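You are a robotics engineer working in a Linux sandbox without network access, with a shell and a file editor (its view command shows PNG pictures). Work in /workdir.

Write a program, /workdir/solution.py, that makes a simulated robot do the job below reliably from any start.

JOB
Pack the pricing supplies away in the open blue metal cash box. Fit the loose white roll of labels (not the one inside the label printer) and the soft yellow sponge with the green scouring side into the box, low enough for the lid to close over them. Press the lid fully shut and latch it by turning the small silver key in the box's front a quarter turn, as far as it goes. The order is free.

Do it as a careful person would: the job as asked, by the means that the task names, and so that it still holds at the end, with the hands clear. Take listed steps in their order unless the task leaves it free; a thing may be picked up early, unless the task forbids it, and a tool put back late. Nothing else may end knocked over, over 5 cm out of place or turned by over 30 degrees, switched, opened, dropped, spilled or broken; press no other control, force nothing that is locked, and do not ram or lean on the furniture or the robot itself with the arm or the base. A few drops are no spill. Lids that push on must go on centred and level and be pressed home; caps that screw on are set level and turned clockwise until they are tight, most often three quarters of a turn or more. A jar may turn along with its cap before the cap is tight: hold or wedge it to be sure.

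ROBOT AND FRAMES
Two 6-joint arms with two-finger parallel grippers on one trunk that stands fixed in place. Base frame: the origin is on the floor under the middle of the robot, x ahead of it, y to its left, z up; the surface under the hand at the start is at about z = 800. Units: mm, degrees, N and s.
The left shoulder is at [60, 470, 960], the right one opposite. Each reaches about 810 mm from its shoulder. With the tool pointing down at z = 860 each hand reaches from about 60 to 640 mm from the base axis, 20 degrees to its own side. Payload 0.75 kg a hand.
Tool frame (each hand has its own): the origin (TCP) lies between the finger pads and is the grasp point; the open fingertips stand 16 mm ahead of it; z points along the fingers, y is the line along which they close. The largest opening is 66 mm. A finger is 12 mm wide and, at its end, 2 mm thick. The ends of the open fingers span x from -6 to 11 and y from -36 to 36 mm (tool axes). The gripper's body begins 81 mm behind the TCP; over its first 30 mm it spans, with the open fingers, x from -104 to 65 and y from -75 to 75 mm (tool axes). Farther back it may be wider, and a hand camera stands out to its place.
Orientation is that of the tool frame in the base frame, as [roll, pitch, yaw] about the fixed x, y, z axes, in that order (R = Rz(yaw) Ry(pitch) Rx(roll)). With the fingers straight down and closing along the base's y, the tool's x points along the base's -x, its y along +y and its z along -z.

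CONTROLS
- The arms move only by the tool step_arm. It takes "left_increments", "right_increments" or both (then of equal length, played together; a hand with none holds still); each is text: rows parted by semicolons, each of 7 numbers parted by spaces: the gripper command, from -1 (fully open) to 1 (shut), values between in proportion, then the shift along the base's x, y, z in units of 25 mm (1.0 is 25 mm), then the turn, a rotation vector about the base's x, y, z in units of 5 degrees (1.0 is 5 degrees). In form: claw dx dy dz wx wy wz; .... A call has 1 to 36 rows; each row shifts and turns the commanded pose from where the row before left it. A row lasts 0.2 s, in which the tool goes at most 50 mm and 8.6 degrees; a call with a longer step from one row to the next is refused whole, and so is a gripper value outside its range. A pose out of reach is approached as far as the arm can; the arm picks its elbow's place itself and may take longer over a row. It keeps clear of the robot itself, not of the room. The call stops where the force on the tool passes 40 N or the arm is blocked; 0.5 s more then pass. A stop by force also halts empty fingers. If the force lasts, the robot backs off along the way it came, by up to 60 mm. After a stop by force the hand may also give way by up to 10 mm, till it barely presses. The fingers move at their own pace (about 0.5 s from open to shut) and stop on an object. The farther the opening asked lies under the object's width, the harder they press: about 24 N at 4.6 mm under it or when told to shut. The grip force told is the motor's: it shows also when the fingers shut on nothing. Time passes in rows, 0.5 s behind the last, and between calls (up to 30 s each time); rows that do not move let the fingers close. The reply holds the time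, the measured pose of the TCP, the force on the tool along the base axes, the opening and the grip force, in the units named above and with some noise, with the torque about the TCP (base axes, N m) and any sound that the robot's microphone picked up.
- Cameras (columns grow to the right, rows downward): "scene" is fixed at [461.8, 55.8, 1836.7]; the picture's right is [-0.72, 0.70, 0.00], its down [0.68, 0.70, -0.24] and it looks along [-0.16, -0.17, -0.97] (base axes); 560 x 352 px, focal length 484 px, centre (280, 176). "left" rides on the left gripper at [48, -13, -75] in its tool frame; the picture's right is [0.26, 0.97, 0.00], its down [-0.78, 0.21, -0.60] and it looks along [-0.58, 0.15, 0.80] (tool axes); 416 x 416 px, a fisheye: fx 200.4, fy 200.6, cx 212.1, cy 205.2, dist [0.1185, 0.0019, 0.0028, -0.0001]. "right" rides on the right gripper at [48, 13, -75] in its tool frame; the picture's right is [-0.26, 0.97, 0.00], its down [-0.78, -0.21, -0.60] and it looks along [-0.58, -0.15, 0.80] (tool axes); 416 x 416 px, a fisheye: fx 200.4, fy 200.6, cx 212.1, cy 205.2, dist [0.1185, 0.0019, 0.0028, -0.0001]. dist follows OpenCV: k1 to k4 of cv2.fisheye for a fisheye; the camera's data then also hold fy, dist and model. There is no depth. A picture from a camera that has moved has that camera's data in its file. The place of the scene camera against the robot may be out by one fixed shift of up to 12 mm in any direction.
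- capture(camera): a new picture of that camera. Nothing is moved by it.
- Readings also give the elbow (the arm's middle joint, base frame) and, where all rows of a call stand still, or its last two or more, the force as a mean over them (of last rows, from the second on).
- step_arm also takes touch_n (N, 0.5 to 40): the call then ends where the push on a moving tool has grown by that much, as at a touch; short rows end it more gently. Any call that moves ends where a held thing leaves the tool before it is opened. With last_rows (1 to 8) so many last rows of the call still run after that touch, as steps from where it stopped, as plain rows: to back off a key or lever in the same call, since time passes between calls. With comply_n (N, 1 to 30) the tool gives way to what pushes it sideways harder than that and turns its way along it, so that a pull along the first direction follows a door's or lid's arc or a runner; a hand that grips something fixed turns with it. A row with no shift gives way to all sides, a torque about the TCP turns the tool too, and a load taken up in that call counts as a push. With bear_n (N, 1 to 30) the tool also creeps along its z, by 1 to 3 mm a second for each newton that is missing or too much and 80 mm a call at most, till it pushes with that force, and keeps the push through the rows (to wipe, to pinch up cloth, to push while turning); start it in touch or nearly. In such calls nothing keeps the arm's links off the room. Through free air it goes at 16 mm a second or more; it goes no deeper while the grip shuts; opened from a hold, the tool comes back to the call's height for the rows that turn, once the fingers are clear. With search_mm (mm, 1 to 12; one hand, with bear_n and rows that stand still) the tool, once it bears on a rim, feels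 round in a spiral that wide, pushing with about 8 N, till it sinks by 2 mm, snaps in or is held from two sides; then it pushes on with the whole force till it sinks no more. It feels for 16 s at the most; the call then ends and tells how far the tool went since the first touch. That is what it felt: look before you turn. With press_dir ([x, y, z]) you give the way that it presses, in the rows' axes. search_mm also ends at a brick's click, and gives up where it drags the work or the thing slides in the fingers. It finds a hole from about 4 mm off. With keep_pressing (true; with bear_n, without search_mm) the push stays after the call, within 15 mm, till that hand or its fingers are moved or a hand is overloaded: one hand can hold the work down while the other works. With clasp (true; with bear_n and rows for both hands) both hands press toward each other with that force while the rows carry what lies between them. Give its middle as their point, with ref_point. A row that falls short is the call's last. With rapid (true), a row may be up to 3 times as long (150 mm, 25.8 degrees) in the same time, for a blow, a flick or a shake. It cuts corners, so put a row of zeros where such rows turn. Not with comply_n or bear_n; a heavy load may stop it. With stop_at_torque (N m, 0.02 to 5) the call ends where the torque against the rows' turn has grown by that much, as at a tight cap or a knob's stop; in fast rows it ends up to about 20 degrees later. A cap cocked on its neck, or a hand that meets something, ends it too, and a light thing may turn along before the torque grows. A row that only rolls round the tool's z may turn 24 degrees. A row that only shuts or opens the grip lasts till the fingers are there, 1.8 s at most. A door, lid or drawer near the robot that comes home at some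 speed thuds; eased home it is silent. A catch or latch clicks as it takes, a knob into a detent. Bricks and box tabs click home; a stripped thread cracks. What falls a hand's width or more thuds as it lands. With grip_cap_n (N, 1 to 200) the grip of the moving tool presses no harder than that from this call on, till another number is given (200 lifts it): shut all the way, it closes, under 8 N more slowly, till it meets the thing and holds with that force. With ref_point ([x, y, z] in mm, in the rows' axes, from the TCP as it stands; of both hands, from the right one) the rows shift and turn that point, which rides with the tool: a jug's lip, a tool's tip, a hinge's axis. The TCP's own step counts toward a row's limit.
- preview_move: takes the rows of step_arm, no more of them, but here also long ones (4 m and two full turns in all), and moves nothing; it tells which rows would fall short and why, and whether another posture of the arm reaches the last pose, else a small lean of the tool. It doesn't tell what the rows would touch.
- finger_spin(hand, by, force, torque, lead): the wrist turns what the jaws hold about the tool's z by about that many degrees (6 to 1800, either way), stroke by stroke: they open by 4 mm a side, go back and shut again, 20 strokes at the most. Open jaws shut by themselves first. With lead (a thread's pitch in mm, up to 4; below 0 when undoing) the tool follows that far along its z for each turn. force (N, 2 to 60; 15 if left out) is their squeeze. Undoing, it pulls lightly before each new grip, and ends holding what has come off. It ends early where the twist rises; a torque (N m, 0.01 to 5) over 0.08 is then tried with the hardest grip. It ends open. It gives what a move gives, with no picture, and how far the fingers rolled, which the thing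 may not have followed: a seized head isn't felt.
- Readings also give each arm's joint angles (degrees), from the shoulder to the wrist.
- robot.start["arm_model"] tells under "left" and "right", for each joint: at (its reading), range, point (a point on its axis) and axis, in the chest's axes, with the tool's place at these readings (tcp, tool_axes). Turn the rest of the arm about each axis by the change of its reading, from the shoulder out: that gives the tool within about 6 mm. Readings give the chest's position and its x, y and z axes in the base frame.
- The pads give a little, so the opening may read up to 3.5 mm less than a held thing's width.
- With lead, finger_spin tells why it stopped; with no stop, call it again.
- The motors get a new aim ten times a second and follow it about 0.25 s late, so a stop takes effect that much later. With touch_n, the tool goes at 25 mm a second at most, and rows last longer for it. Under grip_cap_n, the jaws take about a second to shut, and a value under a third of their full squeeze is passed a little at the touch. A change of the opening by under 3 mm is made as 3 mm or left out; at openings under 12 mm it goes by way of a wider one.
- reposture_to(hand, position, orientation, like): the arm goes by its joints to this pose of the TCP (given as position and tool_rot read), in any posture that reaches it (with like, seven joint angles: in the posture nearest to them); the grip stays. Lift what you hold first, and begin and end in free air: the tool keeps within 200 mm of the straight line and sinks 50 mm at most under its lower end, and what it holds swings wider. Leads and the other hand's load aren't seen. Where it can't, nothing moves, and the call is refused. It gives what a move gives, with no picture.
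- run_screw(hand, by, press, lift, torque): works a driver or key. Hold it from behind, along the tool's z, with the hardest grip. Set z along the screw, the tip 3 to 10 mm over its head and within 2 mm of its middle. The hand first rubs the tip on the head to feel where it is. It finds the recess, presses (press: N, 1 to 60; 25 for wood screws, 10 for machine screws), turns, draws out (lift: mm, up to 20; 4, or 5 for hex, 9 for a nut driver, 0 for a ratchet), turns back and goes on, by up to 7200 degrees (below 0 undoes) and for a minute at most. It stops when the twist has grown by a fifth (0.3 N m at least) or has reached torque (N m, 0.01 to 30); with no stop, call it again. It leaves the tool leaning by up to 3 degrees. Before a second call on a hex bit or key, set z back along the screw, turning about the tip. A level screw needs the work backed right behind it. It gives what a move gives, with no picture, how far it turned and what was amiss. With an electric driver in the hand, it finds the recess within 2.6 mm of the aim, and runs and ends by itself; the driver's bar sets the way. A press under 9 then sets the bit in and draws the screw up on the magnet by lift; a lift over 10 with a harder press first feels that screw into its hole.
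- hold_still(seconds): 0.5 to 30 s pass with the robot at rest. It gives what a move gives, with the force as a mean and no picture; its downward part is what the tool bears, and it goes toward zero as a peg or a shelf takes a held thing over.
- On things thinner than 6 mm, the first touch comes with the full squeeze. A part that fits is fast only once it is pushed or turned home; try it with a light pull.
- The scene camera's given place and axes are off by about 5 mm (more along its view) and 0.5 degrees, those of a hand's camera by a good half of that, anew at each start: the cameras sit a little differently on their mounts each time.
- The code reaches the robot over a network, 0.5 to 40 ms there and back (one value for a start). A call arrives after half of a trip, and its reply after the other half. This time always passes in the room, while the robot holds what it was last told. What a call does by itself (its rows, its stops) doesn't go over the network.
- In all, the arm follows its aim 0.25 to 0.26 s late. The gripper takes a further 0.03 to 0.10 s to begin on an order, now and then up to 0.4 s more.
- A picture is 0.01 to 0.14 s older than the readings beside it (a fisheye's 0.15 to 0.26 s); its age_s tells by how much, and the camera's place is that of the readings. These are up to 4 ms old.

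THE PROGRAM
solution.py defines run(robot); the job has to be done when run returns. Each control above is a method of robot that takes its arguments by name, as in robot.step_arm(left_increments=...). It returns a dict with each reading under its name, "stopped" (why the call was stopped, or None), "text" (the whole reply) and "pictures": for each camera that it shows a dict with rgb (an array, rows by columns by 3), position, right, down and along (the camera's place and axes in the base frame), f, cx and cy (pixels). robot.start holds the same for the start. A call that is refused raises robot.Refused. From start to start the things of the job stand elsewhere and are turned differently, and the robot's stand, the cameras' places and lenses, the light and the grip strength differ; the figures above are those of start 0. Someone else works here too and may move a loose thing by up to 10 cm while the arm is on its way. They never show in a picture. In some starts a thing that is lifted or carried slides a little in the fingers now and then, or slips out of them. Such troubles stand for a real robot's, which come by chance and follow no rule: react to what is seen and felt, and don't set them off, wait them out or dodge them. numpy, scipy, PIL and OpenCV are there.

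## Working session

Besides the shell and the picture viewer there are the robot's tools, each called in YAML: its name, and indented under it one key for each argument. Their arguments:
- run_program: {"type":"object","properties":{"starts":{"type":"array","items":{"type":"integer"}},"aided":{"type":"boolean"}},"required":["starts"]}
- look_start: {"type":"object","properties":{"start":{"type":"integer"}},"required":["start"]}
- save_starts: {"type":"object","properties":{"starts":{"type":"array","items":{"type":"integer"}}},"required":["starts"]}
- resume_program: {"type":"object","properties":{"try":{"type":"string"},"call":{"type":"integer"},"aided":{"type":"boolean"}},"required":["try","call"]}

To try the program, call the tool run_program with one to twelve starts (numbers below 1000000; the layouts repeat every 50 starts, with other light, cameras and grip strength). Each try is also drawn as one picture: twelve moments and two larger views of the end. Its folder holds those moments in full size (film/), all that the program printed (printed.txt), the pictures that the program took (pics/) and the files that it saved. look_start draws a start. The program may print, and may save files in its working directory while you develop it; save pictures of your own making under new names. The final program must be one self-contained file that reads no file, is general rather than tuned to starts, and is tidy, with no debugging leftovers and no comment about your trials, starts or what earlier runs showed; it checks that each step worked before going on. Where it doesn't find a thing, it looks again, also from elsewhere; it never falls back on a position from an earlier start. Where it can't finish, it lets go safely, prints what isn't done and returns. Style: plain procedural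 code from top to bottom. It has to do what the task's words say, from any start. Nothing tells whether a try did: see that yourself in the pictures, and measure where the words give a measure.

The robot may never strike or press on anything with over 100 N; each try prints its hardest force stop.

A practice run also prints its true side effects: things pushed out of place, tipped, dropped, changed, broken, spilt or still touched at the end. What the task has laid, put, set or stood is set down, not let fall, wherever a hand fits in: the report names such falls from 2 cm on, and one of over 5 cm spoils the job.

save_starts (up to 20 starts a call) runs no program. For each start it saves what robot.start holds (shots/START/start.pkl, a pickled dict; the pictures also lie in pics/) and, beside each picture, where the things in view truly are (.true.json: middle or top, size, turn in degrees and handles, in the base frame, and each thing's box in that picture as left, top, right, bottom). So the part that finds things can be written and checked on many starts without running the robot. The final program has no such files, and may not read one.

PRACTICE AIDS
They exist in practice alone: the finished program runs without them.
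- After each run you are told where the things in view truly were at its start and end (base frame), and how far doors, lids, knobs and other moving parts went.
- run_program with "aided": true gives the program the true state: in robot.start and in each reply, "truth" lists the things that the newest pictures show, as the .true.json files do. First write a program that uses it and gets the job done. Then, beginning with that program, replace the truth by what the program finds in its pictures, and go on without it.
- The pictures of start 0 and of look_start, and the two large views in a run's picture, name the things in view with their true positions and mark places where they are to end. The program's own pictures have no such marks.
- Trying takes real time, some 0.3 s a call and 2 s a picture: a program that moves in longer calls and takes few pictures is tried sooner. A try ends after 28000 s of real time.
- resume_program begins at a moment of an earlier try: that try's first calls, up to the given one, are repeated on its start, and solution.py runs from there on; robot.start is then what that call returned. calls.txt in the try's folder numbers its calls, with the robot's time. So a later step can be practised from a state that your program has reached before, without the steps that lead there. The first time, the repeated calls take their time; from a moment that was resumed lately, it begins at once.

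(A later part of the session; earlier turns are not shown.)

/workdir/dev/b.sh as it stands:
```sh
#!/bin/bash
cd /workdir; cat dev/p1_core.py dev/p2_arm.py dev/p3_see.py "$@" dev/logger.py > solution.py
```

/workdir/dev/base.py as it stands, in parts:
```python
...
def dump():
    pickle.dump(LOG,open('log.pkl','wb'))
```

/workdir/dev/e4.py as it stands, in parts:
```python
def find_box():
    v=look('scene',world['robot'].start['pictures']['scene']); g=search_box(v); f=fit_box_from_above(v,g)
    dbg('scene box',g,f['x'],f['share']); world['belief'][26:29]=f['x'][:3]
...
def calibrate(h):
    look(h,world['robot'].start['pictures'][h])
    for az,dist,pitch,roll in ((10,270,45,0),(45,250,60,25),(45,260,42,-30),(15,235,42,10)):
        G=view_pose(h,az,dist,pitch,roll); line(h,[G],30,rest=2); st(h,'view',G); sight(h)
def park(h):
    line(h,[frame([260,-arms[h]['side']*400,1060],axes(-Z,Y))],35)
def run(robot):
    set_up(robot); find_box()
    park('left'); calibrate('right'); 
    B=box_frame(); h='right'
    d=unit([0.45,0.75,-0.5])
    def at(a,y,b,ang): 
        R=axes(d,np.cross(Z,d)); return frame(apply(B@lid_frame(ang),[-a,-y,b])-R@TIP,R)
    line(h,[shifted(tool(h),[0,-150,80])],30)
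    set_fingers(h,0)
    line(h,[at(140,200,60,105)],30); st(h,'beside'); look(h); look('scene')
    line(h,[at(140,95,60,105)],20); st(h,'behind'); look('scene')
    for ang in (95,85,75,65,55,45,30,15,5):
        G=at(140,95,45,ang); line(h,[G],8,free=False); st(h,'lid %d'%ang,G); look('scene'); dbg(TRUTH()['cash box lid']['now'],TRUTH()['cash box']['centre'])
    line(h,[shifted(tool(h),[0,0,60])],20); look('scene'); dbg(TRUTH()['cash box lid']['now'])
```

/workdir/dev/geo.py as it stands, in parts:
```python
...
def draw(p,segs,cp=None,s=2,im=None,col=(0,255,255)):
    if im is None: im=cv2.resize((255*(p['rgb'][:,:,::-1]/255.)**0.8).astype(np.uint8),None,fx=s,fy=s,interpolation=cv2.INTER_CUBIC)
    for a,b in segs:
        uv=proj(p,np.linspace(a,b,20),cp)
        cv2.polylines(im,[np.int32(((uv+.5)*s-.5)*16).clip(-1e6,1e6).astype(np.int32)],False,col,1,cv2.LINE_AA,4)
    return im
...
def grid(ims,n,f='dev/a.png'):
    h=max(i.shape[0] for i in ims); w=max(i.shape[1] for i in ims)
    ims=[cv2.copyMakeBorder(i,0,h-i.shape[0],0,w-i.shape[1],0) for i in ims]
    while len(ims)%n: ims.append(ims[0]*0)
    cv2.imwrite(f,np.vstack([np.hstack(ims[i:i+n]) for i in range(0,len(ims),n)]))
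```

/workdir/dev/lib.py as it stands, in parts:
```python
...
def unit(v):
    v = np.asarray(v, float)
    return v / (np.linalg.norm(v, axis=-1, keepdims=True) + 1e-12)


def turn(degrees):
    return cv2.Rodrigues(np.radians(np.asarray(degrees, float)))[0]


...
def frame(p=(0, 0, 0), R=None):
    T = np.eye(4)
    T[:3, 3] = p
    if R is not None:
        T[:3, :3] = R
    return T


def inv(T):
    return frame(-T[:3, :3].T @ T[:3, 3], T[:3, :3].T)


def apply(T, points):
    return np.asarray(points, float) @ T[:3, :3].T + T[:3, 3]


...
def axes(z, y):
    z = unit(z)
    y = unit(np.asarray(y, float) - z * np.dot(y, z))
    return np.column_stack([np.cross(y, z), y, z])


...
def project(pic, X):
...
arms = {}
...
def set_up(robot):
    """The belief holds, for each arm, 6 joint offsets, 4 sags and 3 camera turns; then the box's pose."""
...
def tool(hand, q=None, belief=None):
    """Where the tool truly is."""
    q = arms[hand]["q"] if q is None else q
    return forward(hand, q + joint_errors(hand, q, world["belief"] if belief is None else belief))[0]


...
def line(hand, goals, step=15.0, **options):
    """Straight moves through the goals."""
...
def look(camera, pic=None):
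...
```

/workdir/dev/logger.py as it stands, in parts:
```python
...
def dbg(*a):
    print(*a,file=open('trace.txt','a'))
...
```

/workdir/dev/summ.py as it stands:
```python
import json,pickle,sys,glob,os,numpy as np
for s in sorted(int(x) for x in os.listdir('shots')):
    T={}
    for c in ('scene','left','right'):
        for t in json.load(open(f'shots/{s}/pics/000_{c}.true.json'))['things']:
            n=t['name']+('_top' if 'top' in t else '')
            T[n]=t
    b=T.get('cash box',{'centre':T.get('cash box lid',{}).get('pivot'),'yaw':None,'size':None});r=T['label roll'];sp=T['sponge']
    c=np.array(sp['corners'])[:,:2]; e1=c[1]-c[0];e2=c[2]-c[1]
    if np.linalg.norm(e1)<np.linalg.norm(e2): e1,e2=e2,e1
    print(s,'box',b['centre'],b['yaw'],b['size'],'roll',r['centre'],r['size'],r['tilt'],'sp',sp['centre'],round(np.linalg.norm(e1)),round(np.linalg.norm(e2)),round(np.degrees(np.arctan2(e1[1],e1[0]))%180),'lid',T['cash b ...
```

View /workdir/dev/a.png

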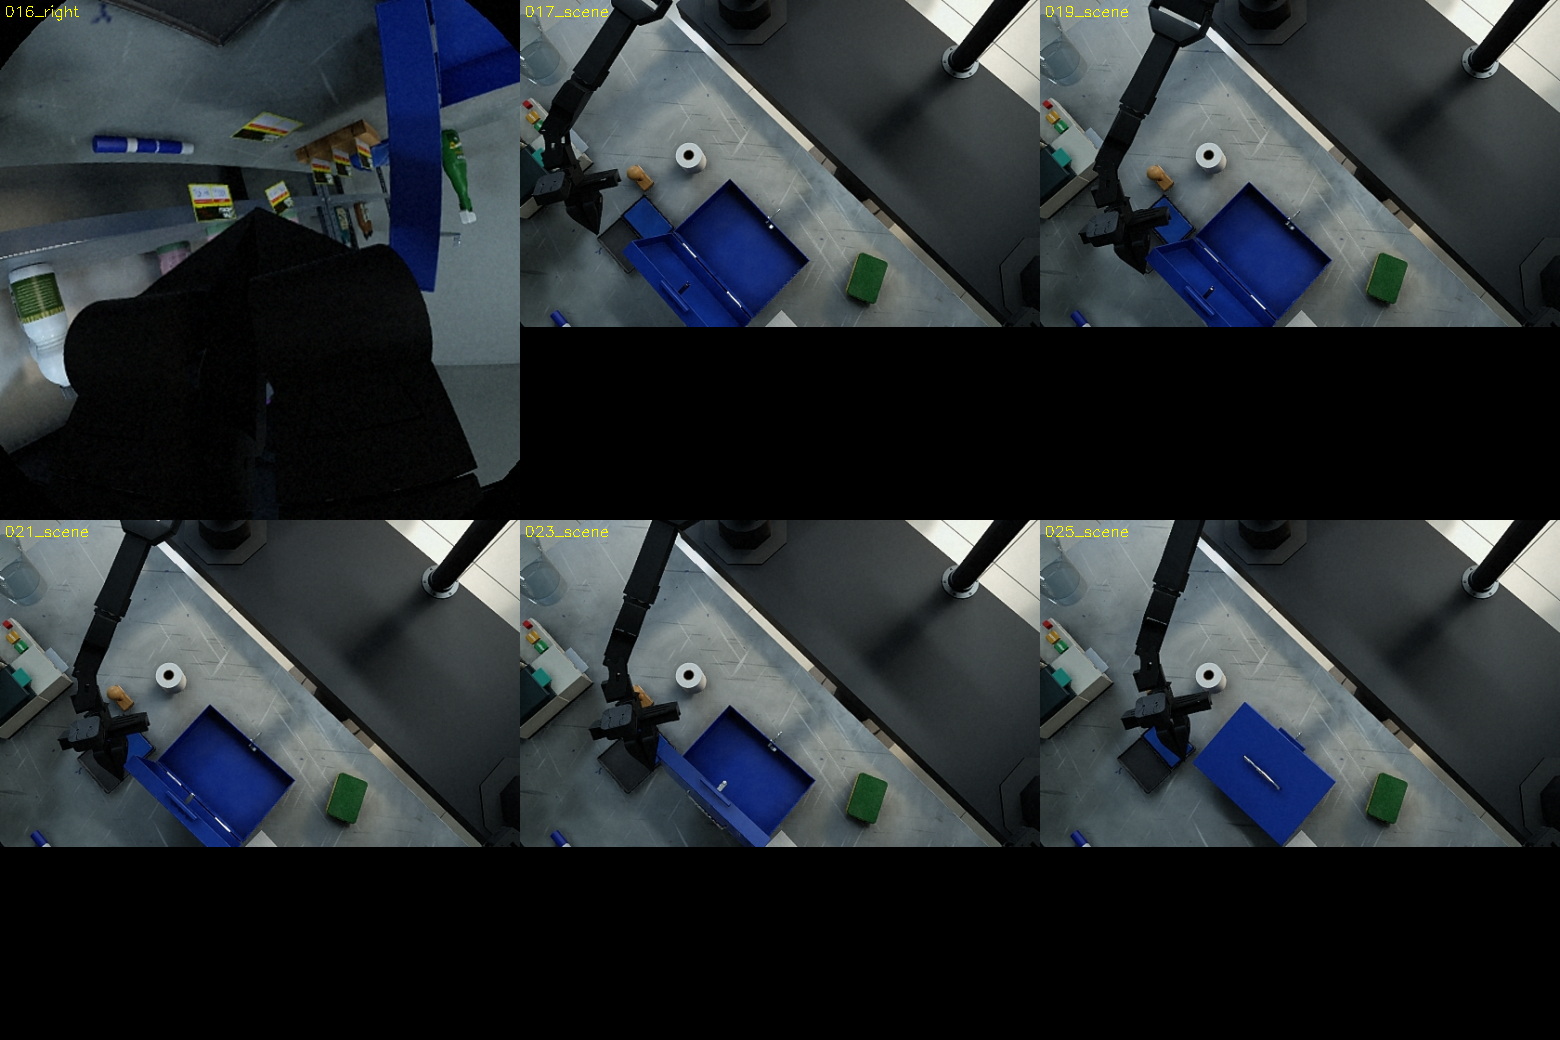

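```bash
cd /workdir; python dev/summ.py | cut -c1-215 | sed 's/\.0//g; s/ \[58, 58, 62\] 0//; s/\[250, 177, 57\]//' | awk '{print}' | cut -d"[" -f1-5; python - <<'E'
import sys; sys.path.insert(0,'dev')
from geo import *
ims=[cv2.resize(cv2.imread(f'shots/{n}/pics/000_scene.png'),None,fx=0.72,fy=0.72,interpolation=cv2.INTER_AREA) for n in (1,2,3,5,6,7,9,11,12,14,16,18,20,22,26,29)]
grid(ims,4)
E
```

```text
0 box [471, -50, 828] -90  roll [416, -276, 831] sp [322, 188, 816] 89 60 25 lid 105 stamp [530, -330, 839] 
1 box [471, 0, 828] -90  roll [454, -204, 831] sp [396, 205, 816] 90 60 52 lid 105 stamp [530, -280, 839] 
2 box [490, -91, 828] -86  roll [285, -427, 831] sp [311, 179, 816] 90 59 60 lid 105 stamp [530, -380, 839] 
3 box [471, 0, 828] -90  roll [446, -361, 831] sp [263, 238, 816] 90 59 16 lid 105 stamp [530, -280, 839] 
4 box [470, -100, 828] -90  roll [315, -258, 831] sp [472, 244, 816] 90 60 145 lid 105 stamp [530, -380, 839] 
5 box [471, 0, 828] -90  roll [265, -284, 831] sp [423, 337, 816] 90 60 179 lid 105 stamp [530, -280, 839] 
6 box [471, -50, 828] -90  roll [416, -423, 831] sp [383, 215, 816] 89 60 153 lid 105 stamp [530, -330, 839] 
7 box [521, 50, 828] -90  roll [394, -129, 831] sp [506, 380, 816] 89 60 49 lid 105 stamp None []
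8 box [471, 0, 828] -90  roll [372, -304, 831] sp [480, 340, 816] 89 60 50 lid 105 stamp [530, -280, 839] 
9 box [471, 0, 828] -90  roll [365, -287, 831] sp [341, 252, 816] 90 60 71 lid 105 stamp [530, -280, 839] 
10 box [471, 0, 828] -90  roll [410, -290, 831] sp [266, 290, 816] 90 60 36 lid 105 stamp [530, -280, 839] 
11 box [471, 0, 828] -90  roll [452, -330, 831] sp [479, 376, 816] 90 60 125 lid 105 stamp [530, -280, 839] 
12 box [471, 0, 828] -90  roll [447, -331, 831] sp [311, 338, 816] 89 60 93 lid 105 stamp [530, -280, 839] 
13 box [471, 0, 828] -90  roll [456, -337, 831] sp [263, 256, 816] 89 60 3 lid 105 stamp [530, -280, 839] 
14 box [471, 0, 828] -90  roll [336, -340, 831] sp [398, 361, 816] 89 60 164 lid 105 stamp [530, -280, 839] 
15 box [471, 0, 828] -90  roll [254, -214, 831] sp [344, 336, 816] 90 60 29 lid 105 stamp [530, -280, 839] 
16 box [519, 104, 828] -90  roll [348, -234, 831] sp [278, 273, 816] 90 60 54 lid 105 stamp [530, -180, 839] 
17 box [471, 0, 828] -90  roll [457, -224, 831] sp [312, 167, 816] 90 60 107 lid 105 stamp [530, -280, 839] 
18 box [521, -50, 828] -90  roll [371, -166, 831] sp [313, 192, 816] 90 60 84 lid 105 stamp [580, -330, 839] 
19 box [471, 0, 828] -90  roll [457, -364, 831] sp [462, 369, 816] 90 60 29 lid 105 stamp [530, -280, 839] 
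20 box [471, 0, 828] -90  roll [348, -197, 831] sp [390, 295, 816] 90 61 163 lid 105 stamp [530, -280, 839] 
21 box [471, 0, 828] -90  roll [250, -182, 831] sp [310, 178, 816] 90 60 143 lid 105 stamp [530, -280, 839] 
22 box [643, 121, 853] None None roll [424, -252, 831] sp [379, 261, 816] 90 59 74 lid 105 stamp None ['measuring jug', 'power slider', 'clear key', 'print key']
23 box [521, -50, 828] -90  roll [433, -232, 831] sp [506, 279, 816] 90 60 69 lid 105 stamp [580, -330, 839] 
24 box [471, 0, 828] -90  roll [405, -194, 831] sp [305, 300, 816] 90 60 142 lid 105 stamp [530, -280, 839] 
25 box [471, 50, 828] -90  roll [315, -129, 831] sp [410, 427, 816] 89 60 179 lid 105 stamp [530, -230, 839] 
26 box [523, 71, 828] -92  roll [376, -270, 831] sp [496, 387, 816] 90 60 140 lid 105 stamp [530, -230, 839] 
27 box [471, 0, 828] -90  roll [254, -252, 831] sp [501, 329, 816] 89 60 124 lid 105 stamp [530, -280, 839] 
28 box [521, 50, 828] -90  roll [416, -153, 831] sp [355, 267, 816] 89 60 168 lid 105 stamp None []
29 box [471, 0, 828] -90  roll [449, -285, 831] sp [447, 273, 816] 90 60 127 lid 105 stamp [530, -280, 839] 
```

View /workdir/dev/a.png

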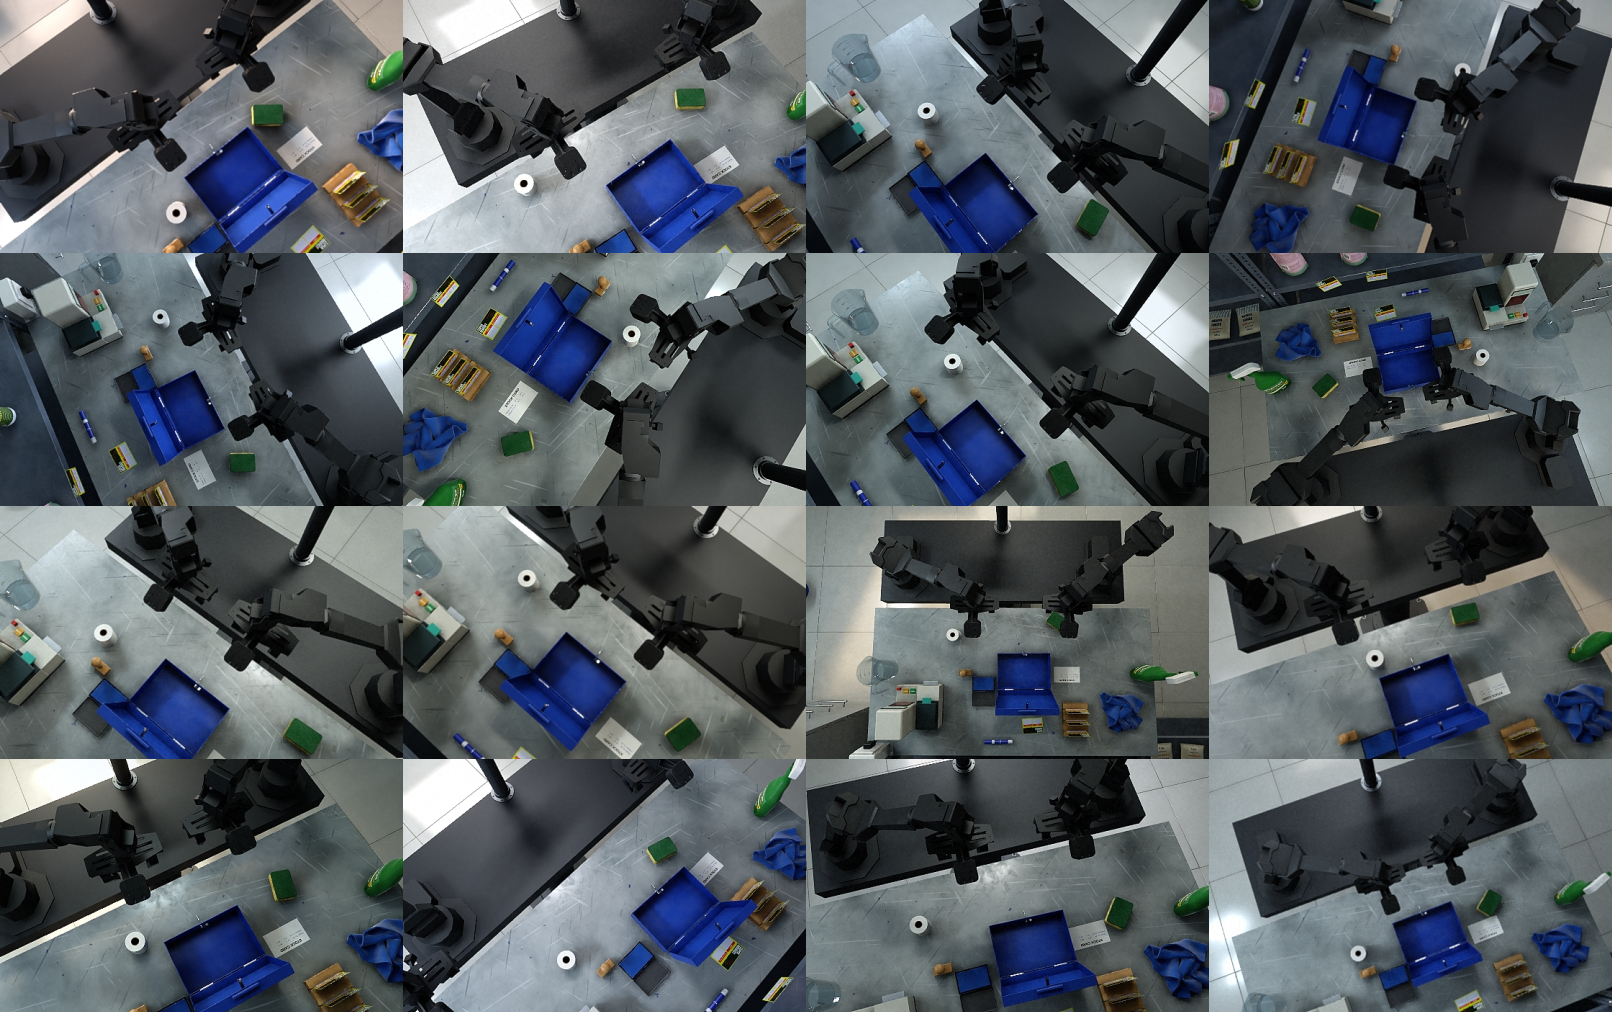

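```bash
cd /workdir; python - <<'E'
s=open('dev/e4.py').read()
s=s[:s.index('def run(robot)')]
open('dev/e_common.py','w').write(s)
open('dev/e5.py','w').write('''def run(robot):
    set_up(robot); find_box(); dbg(arms['left']['limits'])
    park('left'); calibrate('right'); park('right'); calibrate('left'); park('left')
    out=[]
    line('left',[frame([330,170,1040],axes(unit([0,-1,0.6]),[-1,0,0]))],30,rest=3)
    for yaw in (0,45,90,135,-45,-90):
        line('right',[frame([330,-90,960],turn([0,0,yaw])@axes(-Z,Y))],30,rest=3)
        v=look('left'); s=look('scene'); out.append((v,s,tool('right')))
    import pickle; pickle.dump(out,open('views.pkl','wb'))
''')
E
dev/b.sh dev/e_common.py dev/e5.py
```

```text
(no output)
```

run_program:
  starts: [1]

```text
start 1: the program ran to its end; ended at 59 s after 38 calls; force stops 0; side effects: none; picture: runs/008_start1/film.png
truly, at the start (base frame, mm): label roll middle [454.0, -204.0, 831.0], turned -111.0 degrees; cash box top [478.0, 0.0, 803.0], turned -90.0 degrees; sponge middle [396.0, 205.0, 816.0]; cash box lid middle [601.0, 0.0, 933.0], turned to 105.0 degrees (shut 0.0, open 105.0); cash box key middle [381.0, 4.0, 826.0], turned to -0.0 degrees (shut 0.0, open 90.0); cash box middle [471.0, 0.0, 828.0], turned -90.0 degrees; rubber stamp middle [530.0, -280.0, 839.0], turned -90.0 degrees; stock card middle [540.0, 220.0, 800.0], turned -90.0 degrees
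truly, at the end (base frame, mm): label roll middle [454.0, -204.0, 831.0], turned -111.0 degrees; cash box top [478.0, 0.0, 803.0], turned -90.0 degrees; sponge middle [396.0, 205.0, 816.0]; cash box lid middle [601.0, 0.0, 933.0], turned to 105.0 degrees (shut 0.0, open 105.0); cash box key middle [381.0, 4.0, 826.0], turned to -0.0 degrees (shut 0.0, open 90.0); cash box middle [471.0, 0.0, 828.0], turned -90.0 degrees; rubber stamp middle [530.0, -280.0, 839.0], turned -90.0 degrees; stock card middle [540.0, 220.0, 800.0], turned -90.0 degrees; ink pad middle [620.0, -190.0, 808.0], turned -90.0 degrees; price card middle [703.0, 250.0, 844.0], turned -90.0 degrees
truly, parts that move: cash box lid turns from 0 (shut) to 105 (open) degrees: 105 at the start, 105 to 105 on the way, 105 at the end; cash box key turns from 0 (shut) to 90 (open) degrees: -0 at the start, -0 to -0 on the way, -0 at the end; spray bottle trigger turns from 0 (shut) to 20 (open) degrees: -0 at the start, -0 to -0 on the way, -0 at the end; print key slides from 0 (shut) to 3 (open) mm: -0 at the start, -0 to -0 on the way, -0 at the end; clear key slides from 0 (shut) to 3 (open) mm: -0 at the start, -0 to -0 on the way, -0 at the end; power slider slides from 0 (shut) to 16 (open) mm: 0 at the start, 0 to 0 on the way, 0 at the end
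```

```bash
cd /workdir; head -8 runs/008_start1/trace.txt | cut -c1-150; grep sight runs/008_start1/trace.txt | cut -c1-170; cat > dev/t9.py <<'E'
import sys; sys.path.insert(0,'dev')
from lib import *
from geo import draw,grid
import pickle
V=pickle.load(open('runs/008_start1/views.pkl','rb'))
def blk(lo,hi):
    c=np.array([[x,y,z] for x in (lo[0],hi[0]) for y in (lo[1],hi[1]) for z in (lo[2],hi[2])],float)
    return [(c[i],c[j]) for i in range(8) for j in range(i) if bin(i^j).count('1')==1]
ims=[]
for v,s,T in V:
    segs=blk((-104,-75,-111),(65,75,-81))+[((3,33,15),(30,33,-56)),((3,33,15),(-13,33,-56)),((3,-33,15),(30,-33,-56)),((3,-33,15),(-13,-33,-56))]
    segs=[apply(T,np.array(x,float)) for x in segs]
    v=dict(v); v['rgb']=(255*(v['rgb']/255.)**0.6).astype(np.uint8)
    im=draw(v,segs,(v['camera'][:3,3],v['camera'][:3,:3]),s=1.3); ims.append(im)
grid(ims,3)
E
python dev/t9.py
```

```text
scene box [np.int64(490), np.int64(0), np.int64(0)] [478.6   2.6  -0.  789.6] 0.84
[[-175.  175.]
 [-104.   70.]
 [   2.  178.]
 [-175.  175.]
 [-105.  126.]
 [-175.  175.]]
view #2 right p [278.8 -33.  986.8] err [-1.8 -2.5 -4.1] q [ 79.  16.  95. -49.  61.  90.] droop [-0.1  0.2 -1.1  0.1  0.5  0. ] F [0.8 2.4 5.5] w 65.
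sight  right x [-1.   0.5  6.5 -0.2  0.9  0.4] 0.78 173 box [472.8   1.   -0.1   0.2] off [-0.2  0.2  0.1  0.9 -0.4  0.1] local [472.8   0.9 800.4]
sight  right x [ 0.5  1.  -1.  -0.3 -0.5 -0.4] 0.87 167 box [473.6   1.3  -0.    0.8] off [-0.2  0.   0.   1.1 -0.5 -0.4] local [473.6   0.4 800.5]
sight  right x [ 0.4 -0.7  0.   0.5  0.1  0.1] 0.94 187 box [473.7   1.6   0.1   1.1] off [-0.3  0.  -0.1  1.2 -0.5 -0.7] local [472.4   2.5 800.9]
sight  right x [ 0.   0.4  0.1  0.  -0.3  0.2] 0.73 162 box [473.9   1.6   0.1   1.4] off [-0.3  0.1 -0.1  1.2 -0.4 -0.6] local [473.6   1.4 801.1]
sight  left x [ 3.8 -6.2 -2.2  1.7 -0.6  3. ] 0.83 177 box [473.8   1.5   0.3   1.6] off [ 0.8  0.1  0.2 -0.8 -1.1 -1.6] local [473.7   1.9 801.6]
sight  left x [-2.1  0.2 -3.6  0.4 -1.2  0.1] 0.8 152 box [476.3  -0.6  -0.1   1.7] off [ 0.4 -0.   0.1 -0.4 -1.7 -2.6] local [475.9   0.1 800.9]
sight  left x [ 1.   0.  -0.7 -0.4 -0.2 -0.1] 0.88 177 box [476.9  -1.1  -0.1   2.1] off [ 0.3 -0.1  0.1 -0.4 -1.9 -2.8] local [476.   -1.7 801.6]
sight  left x [ 0.3  0.3  0.1 -0.1 -0.2 -0. ] 0.85 177 box [477.1  -1.3  -0.2   2.2] off [ 0.2 -0.   0.1 -0.4 -1.8 -2.8] local [476.7  -1.7 802.1]
```

View /workdir/dev/a.png

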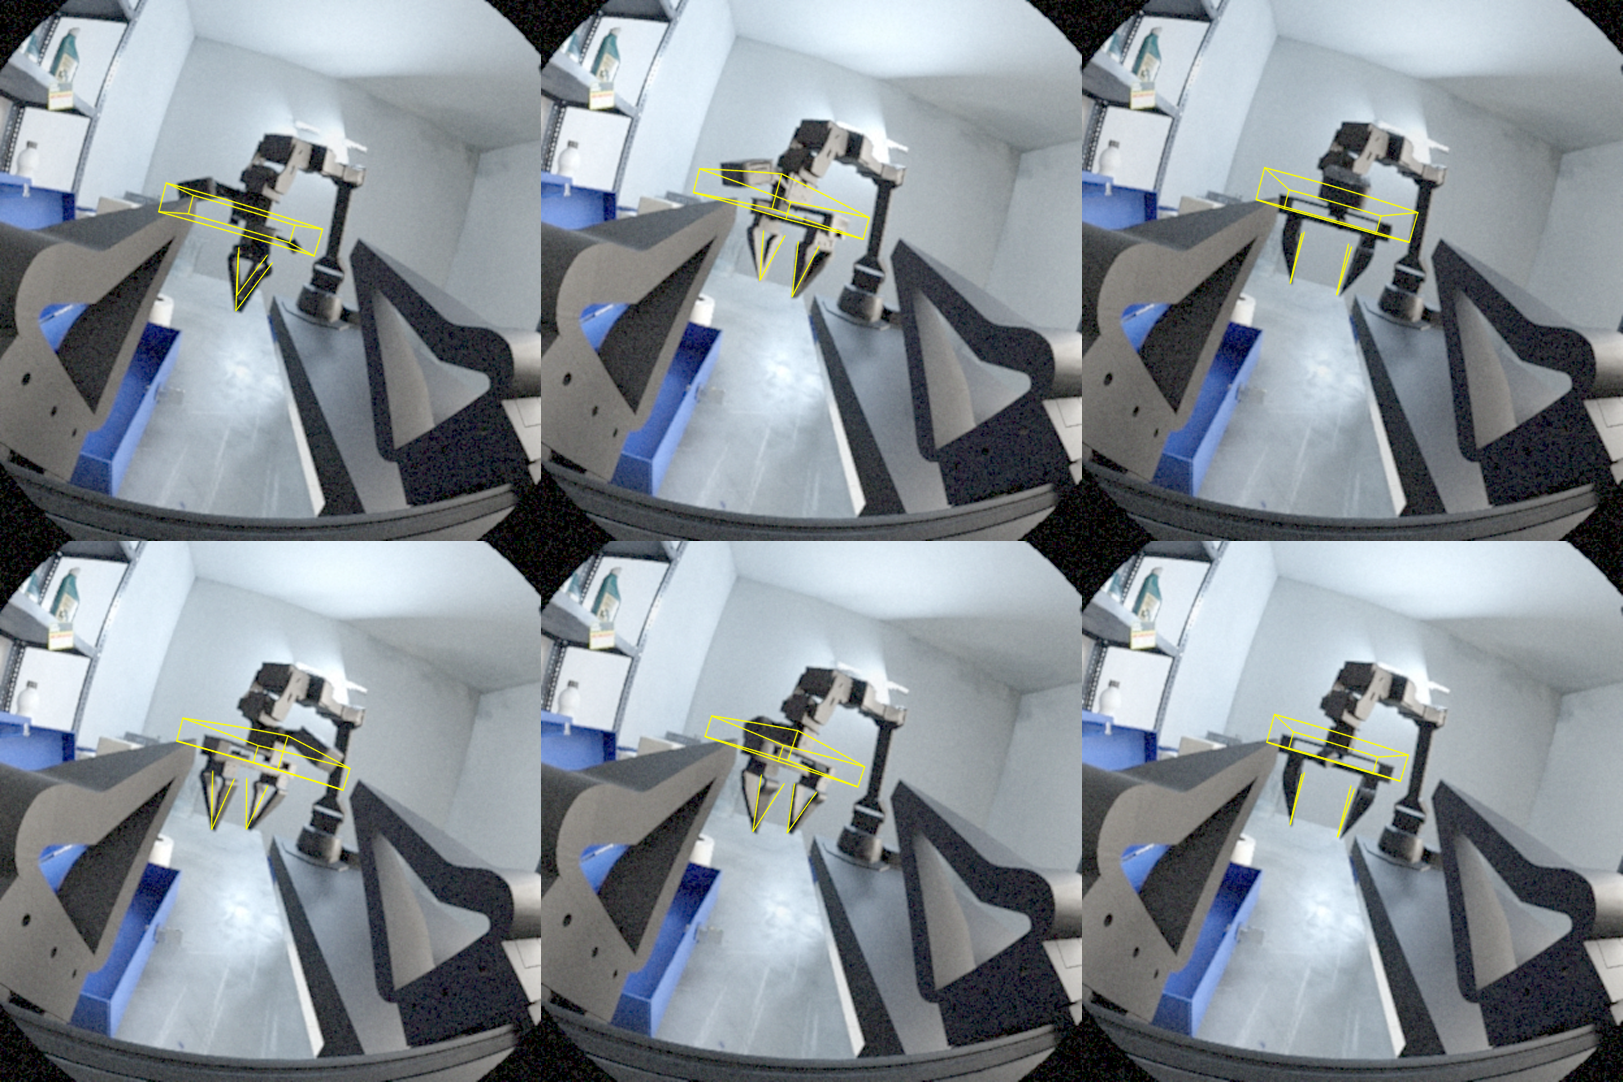

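```bash
cd /workdir; cat > dev/t9.py <<'E'
import sys; sys.path.insert(0,'dev')
from lib import *
from geo import grid
import pickle
V=pickle.load(open('runs/008_start1/views.pkl','rb'))
def rect(v,T,ax,lo,hi,fix,s=2.4):
    a=np.arange(lo[0],hi[0],1/s); b=np.arange(lo[1],hi[1],1/s)
    P=np.zeros((len(b),len(a),3))+fix; P[...,ax[0]]=a[None]; P[...,ax[1]]=b[:,None]
    im=cv2.remap((255*(v['rgb'][...,::-1]/255.)**0.55).astype(np.uint8),*np.float32(project(v,apply(inv(v['camera'])@T,P))).transpose(2,0,1),cv2.INTER_CUBIC)
    for x in range(-200,200,20):
        u=int((x-lo[0])*s); cv2.line(im,(u,0),(u,8),(0,255,255)); cv2.putText(im,str(x),(u-12,20),0,0.33,(0,255,255))
        w=int((x-lo[1])*s); cv2.putText(im,str(x),(0,w+4),0,0.35,(0,255,255))
        for y in range(-200,200,20): cv2.circle(im,(u,int((y-lo[1])*s)),1,(0,0,255),-1)
    return im
ims=[rect(V[0][0],V[0][2],(0,2),(-120,-210),(100,30),0),rect(V[2][0],V[2][2],(1,2),(-110,-210),(110,30),0),rect(V[5][0],V[5][2],(1,2),(-110,-210),(110,30),0)]
ims+=[rect(V[k][1],V[k][2],(0,1),(-120,-110),(100,110),-90) for k in (0,2,5)]
grid(ims,3)
E
python dev/t9.py
```

```text
(no output)
```

View /workdir/dev/a.png

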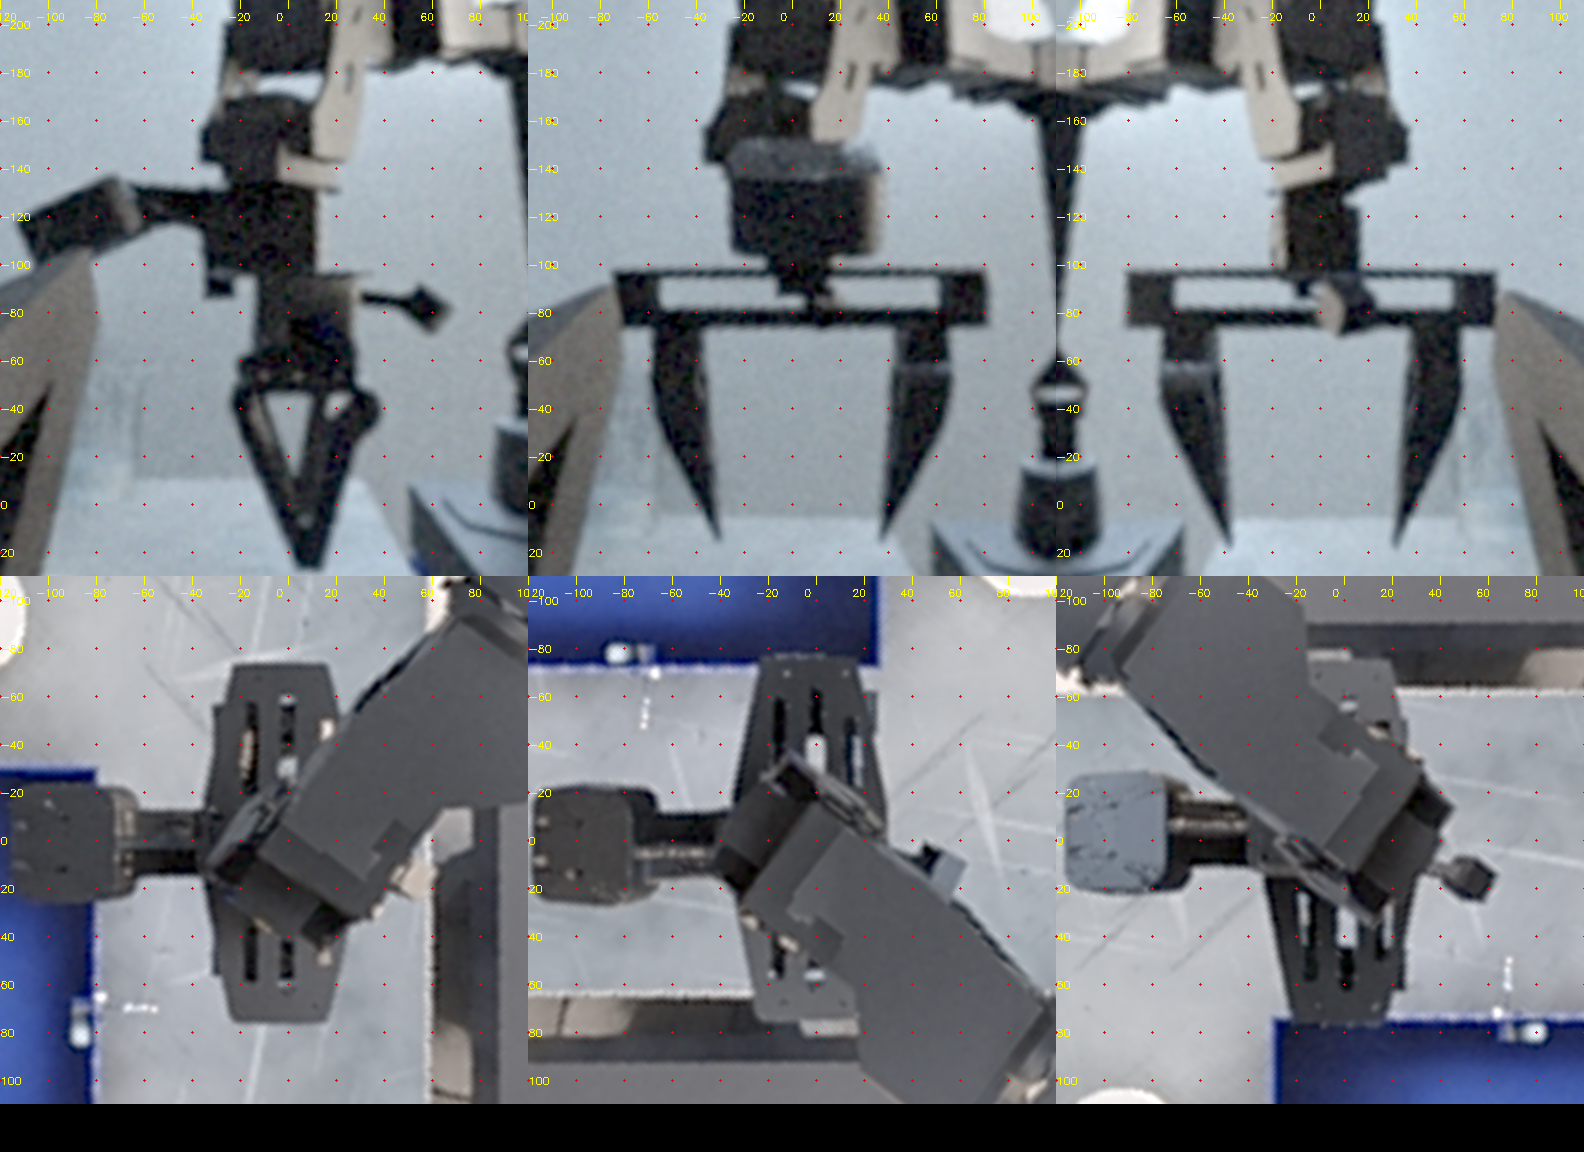

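```bash
cd /workdir; python - <<'E'
import sys; sys.path.insert(0,'dev')
from geo import *
import glob
ims=[]
for n in range(30):
  for cam,name in (('left','sponge'),('right','label roll')):
    T=[t for t in json.load(open(f'shots/{n}/pics/000_{cam}.true.json'))['things'] if t['name']==name]
    if not T: continue
    l,t,r,b=T[0]['box']; im=cv2.imread(f'shots/{n}/pics/000_{cam}.png'); cx,cy=(l+r)/2,(t+b)/2
    ims.append((cam,cv2.resize(cv2.getRectSubPix(im,(80,80),(cx,cy)),(160,160),interpolation=cv2.INTER_CUBIC)))
ims=[i for c,i in ims if c=='left'][:20]+[i for c,i in ims if c=='right'][:20]
grid(ims,10)
E
```

```text
Traceback (most recent call last):
  File "<stdin>", line 9, in <module>
KeyError: 'box'
```

```bash
cd /workdir; python - <<'E'
import sys; sys.path.insert(0,'dev')
from geo import *
import glob
ims=[]
for n in range(30):
  for cam,name in (('left','sponge'),('right','label roll')):
    T=[t for t in json.load(open(f'shots/{n}/pics/000_{cam}.true.json'))['things'] if t['name']==name and 'box' in t]
    if not T: continue
    l,t,r,b=T[0]['box']; im=cv2.imread(f'shots/{n}/pics/000_{cam}.png'); cx,cy=(l+r)/2,(t+b)/2
    ims.append((cam,cv2.resize(cv2.getRectSubPix(im,(80,80),(cx,cy)),(160,160),interpolation=cv2.INTER_CUBIC)))
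ims=[i for c,i in ims if c=='left'][:20]+[i for c,i in ims if c=='right'][:20]
grid(ims,10); print(len(ims))
E
```

```text
40
```

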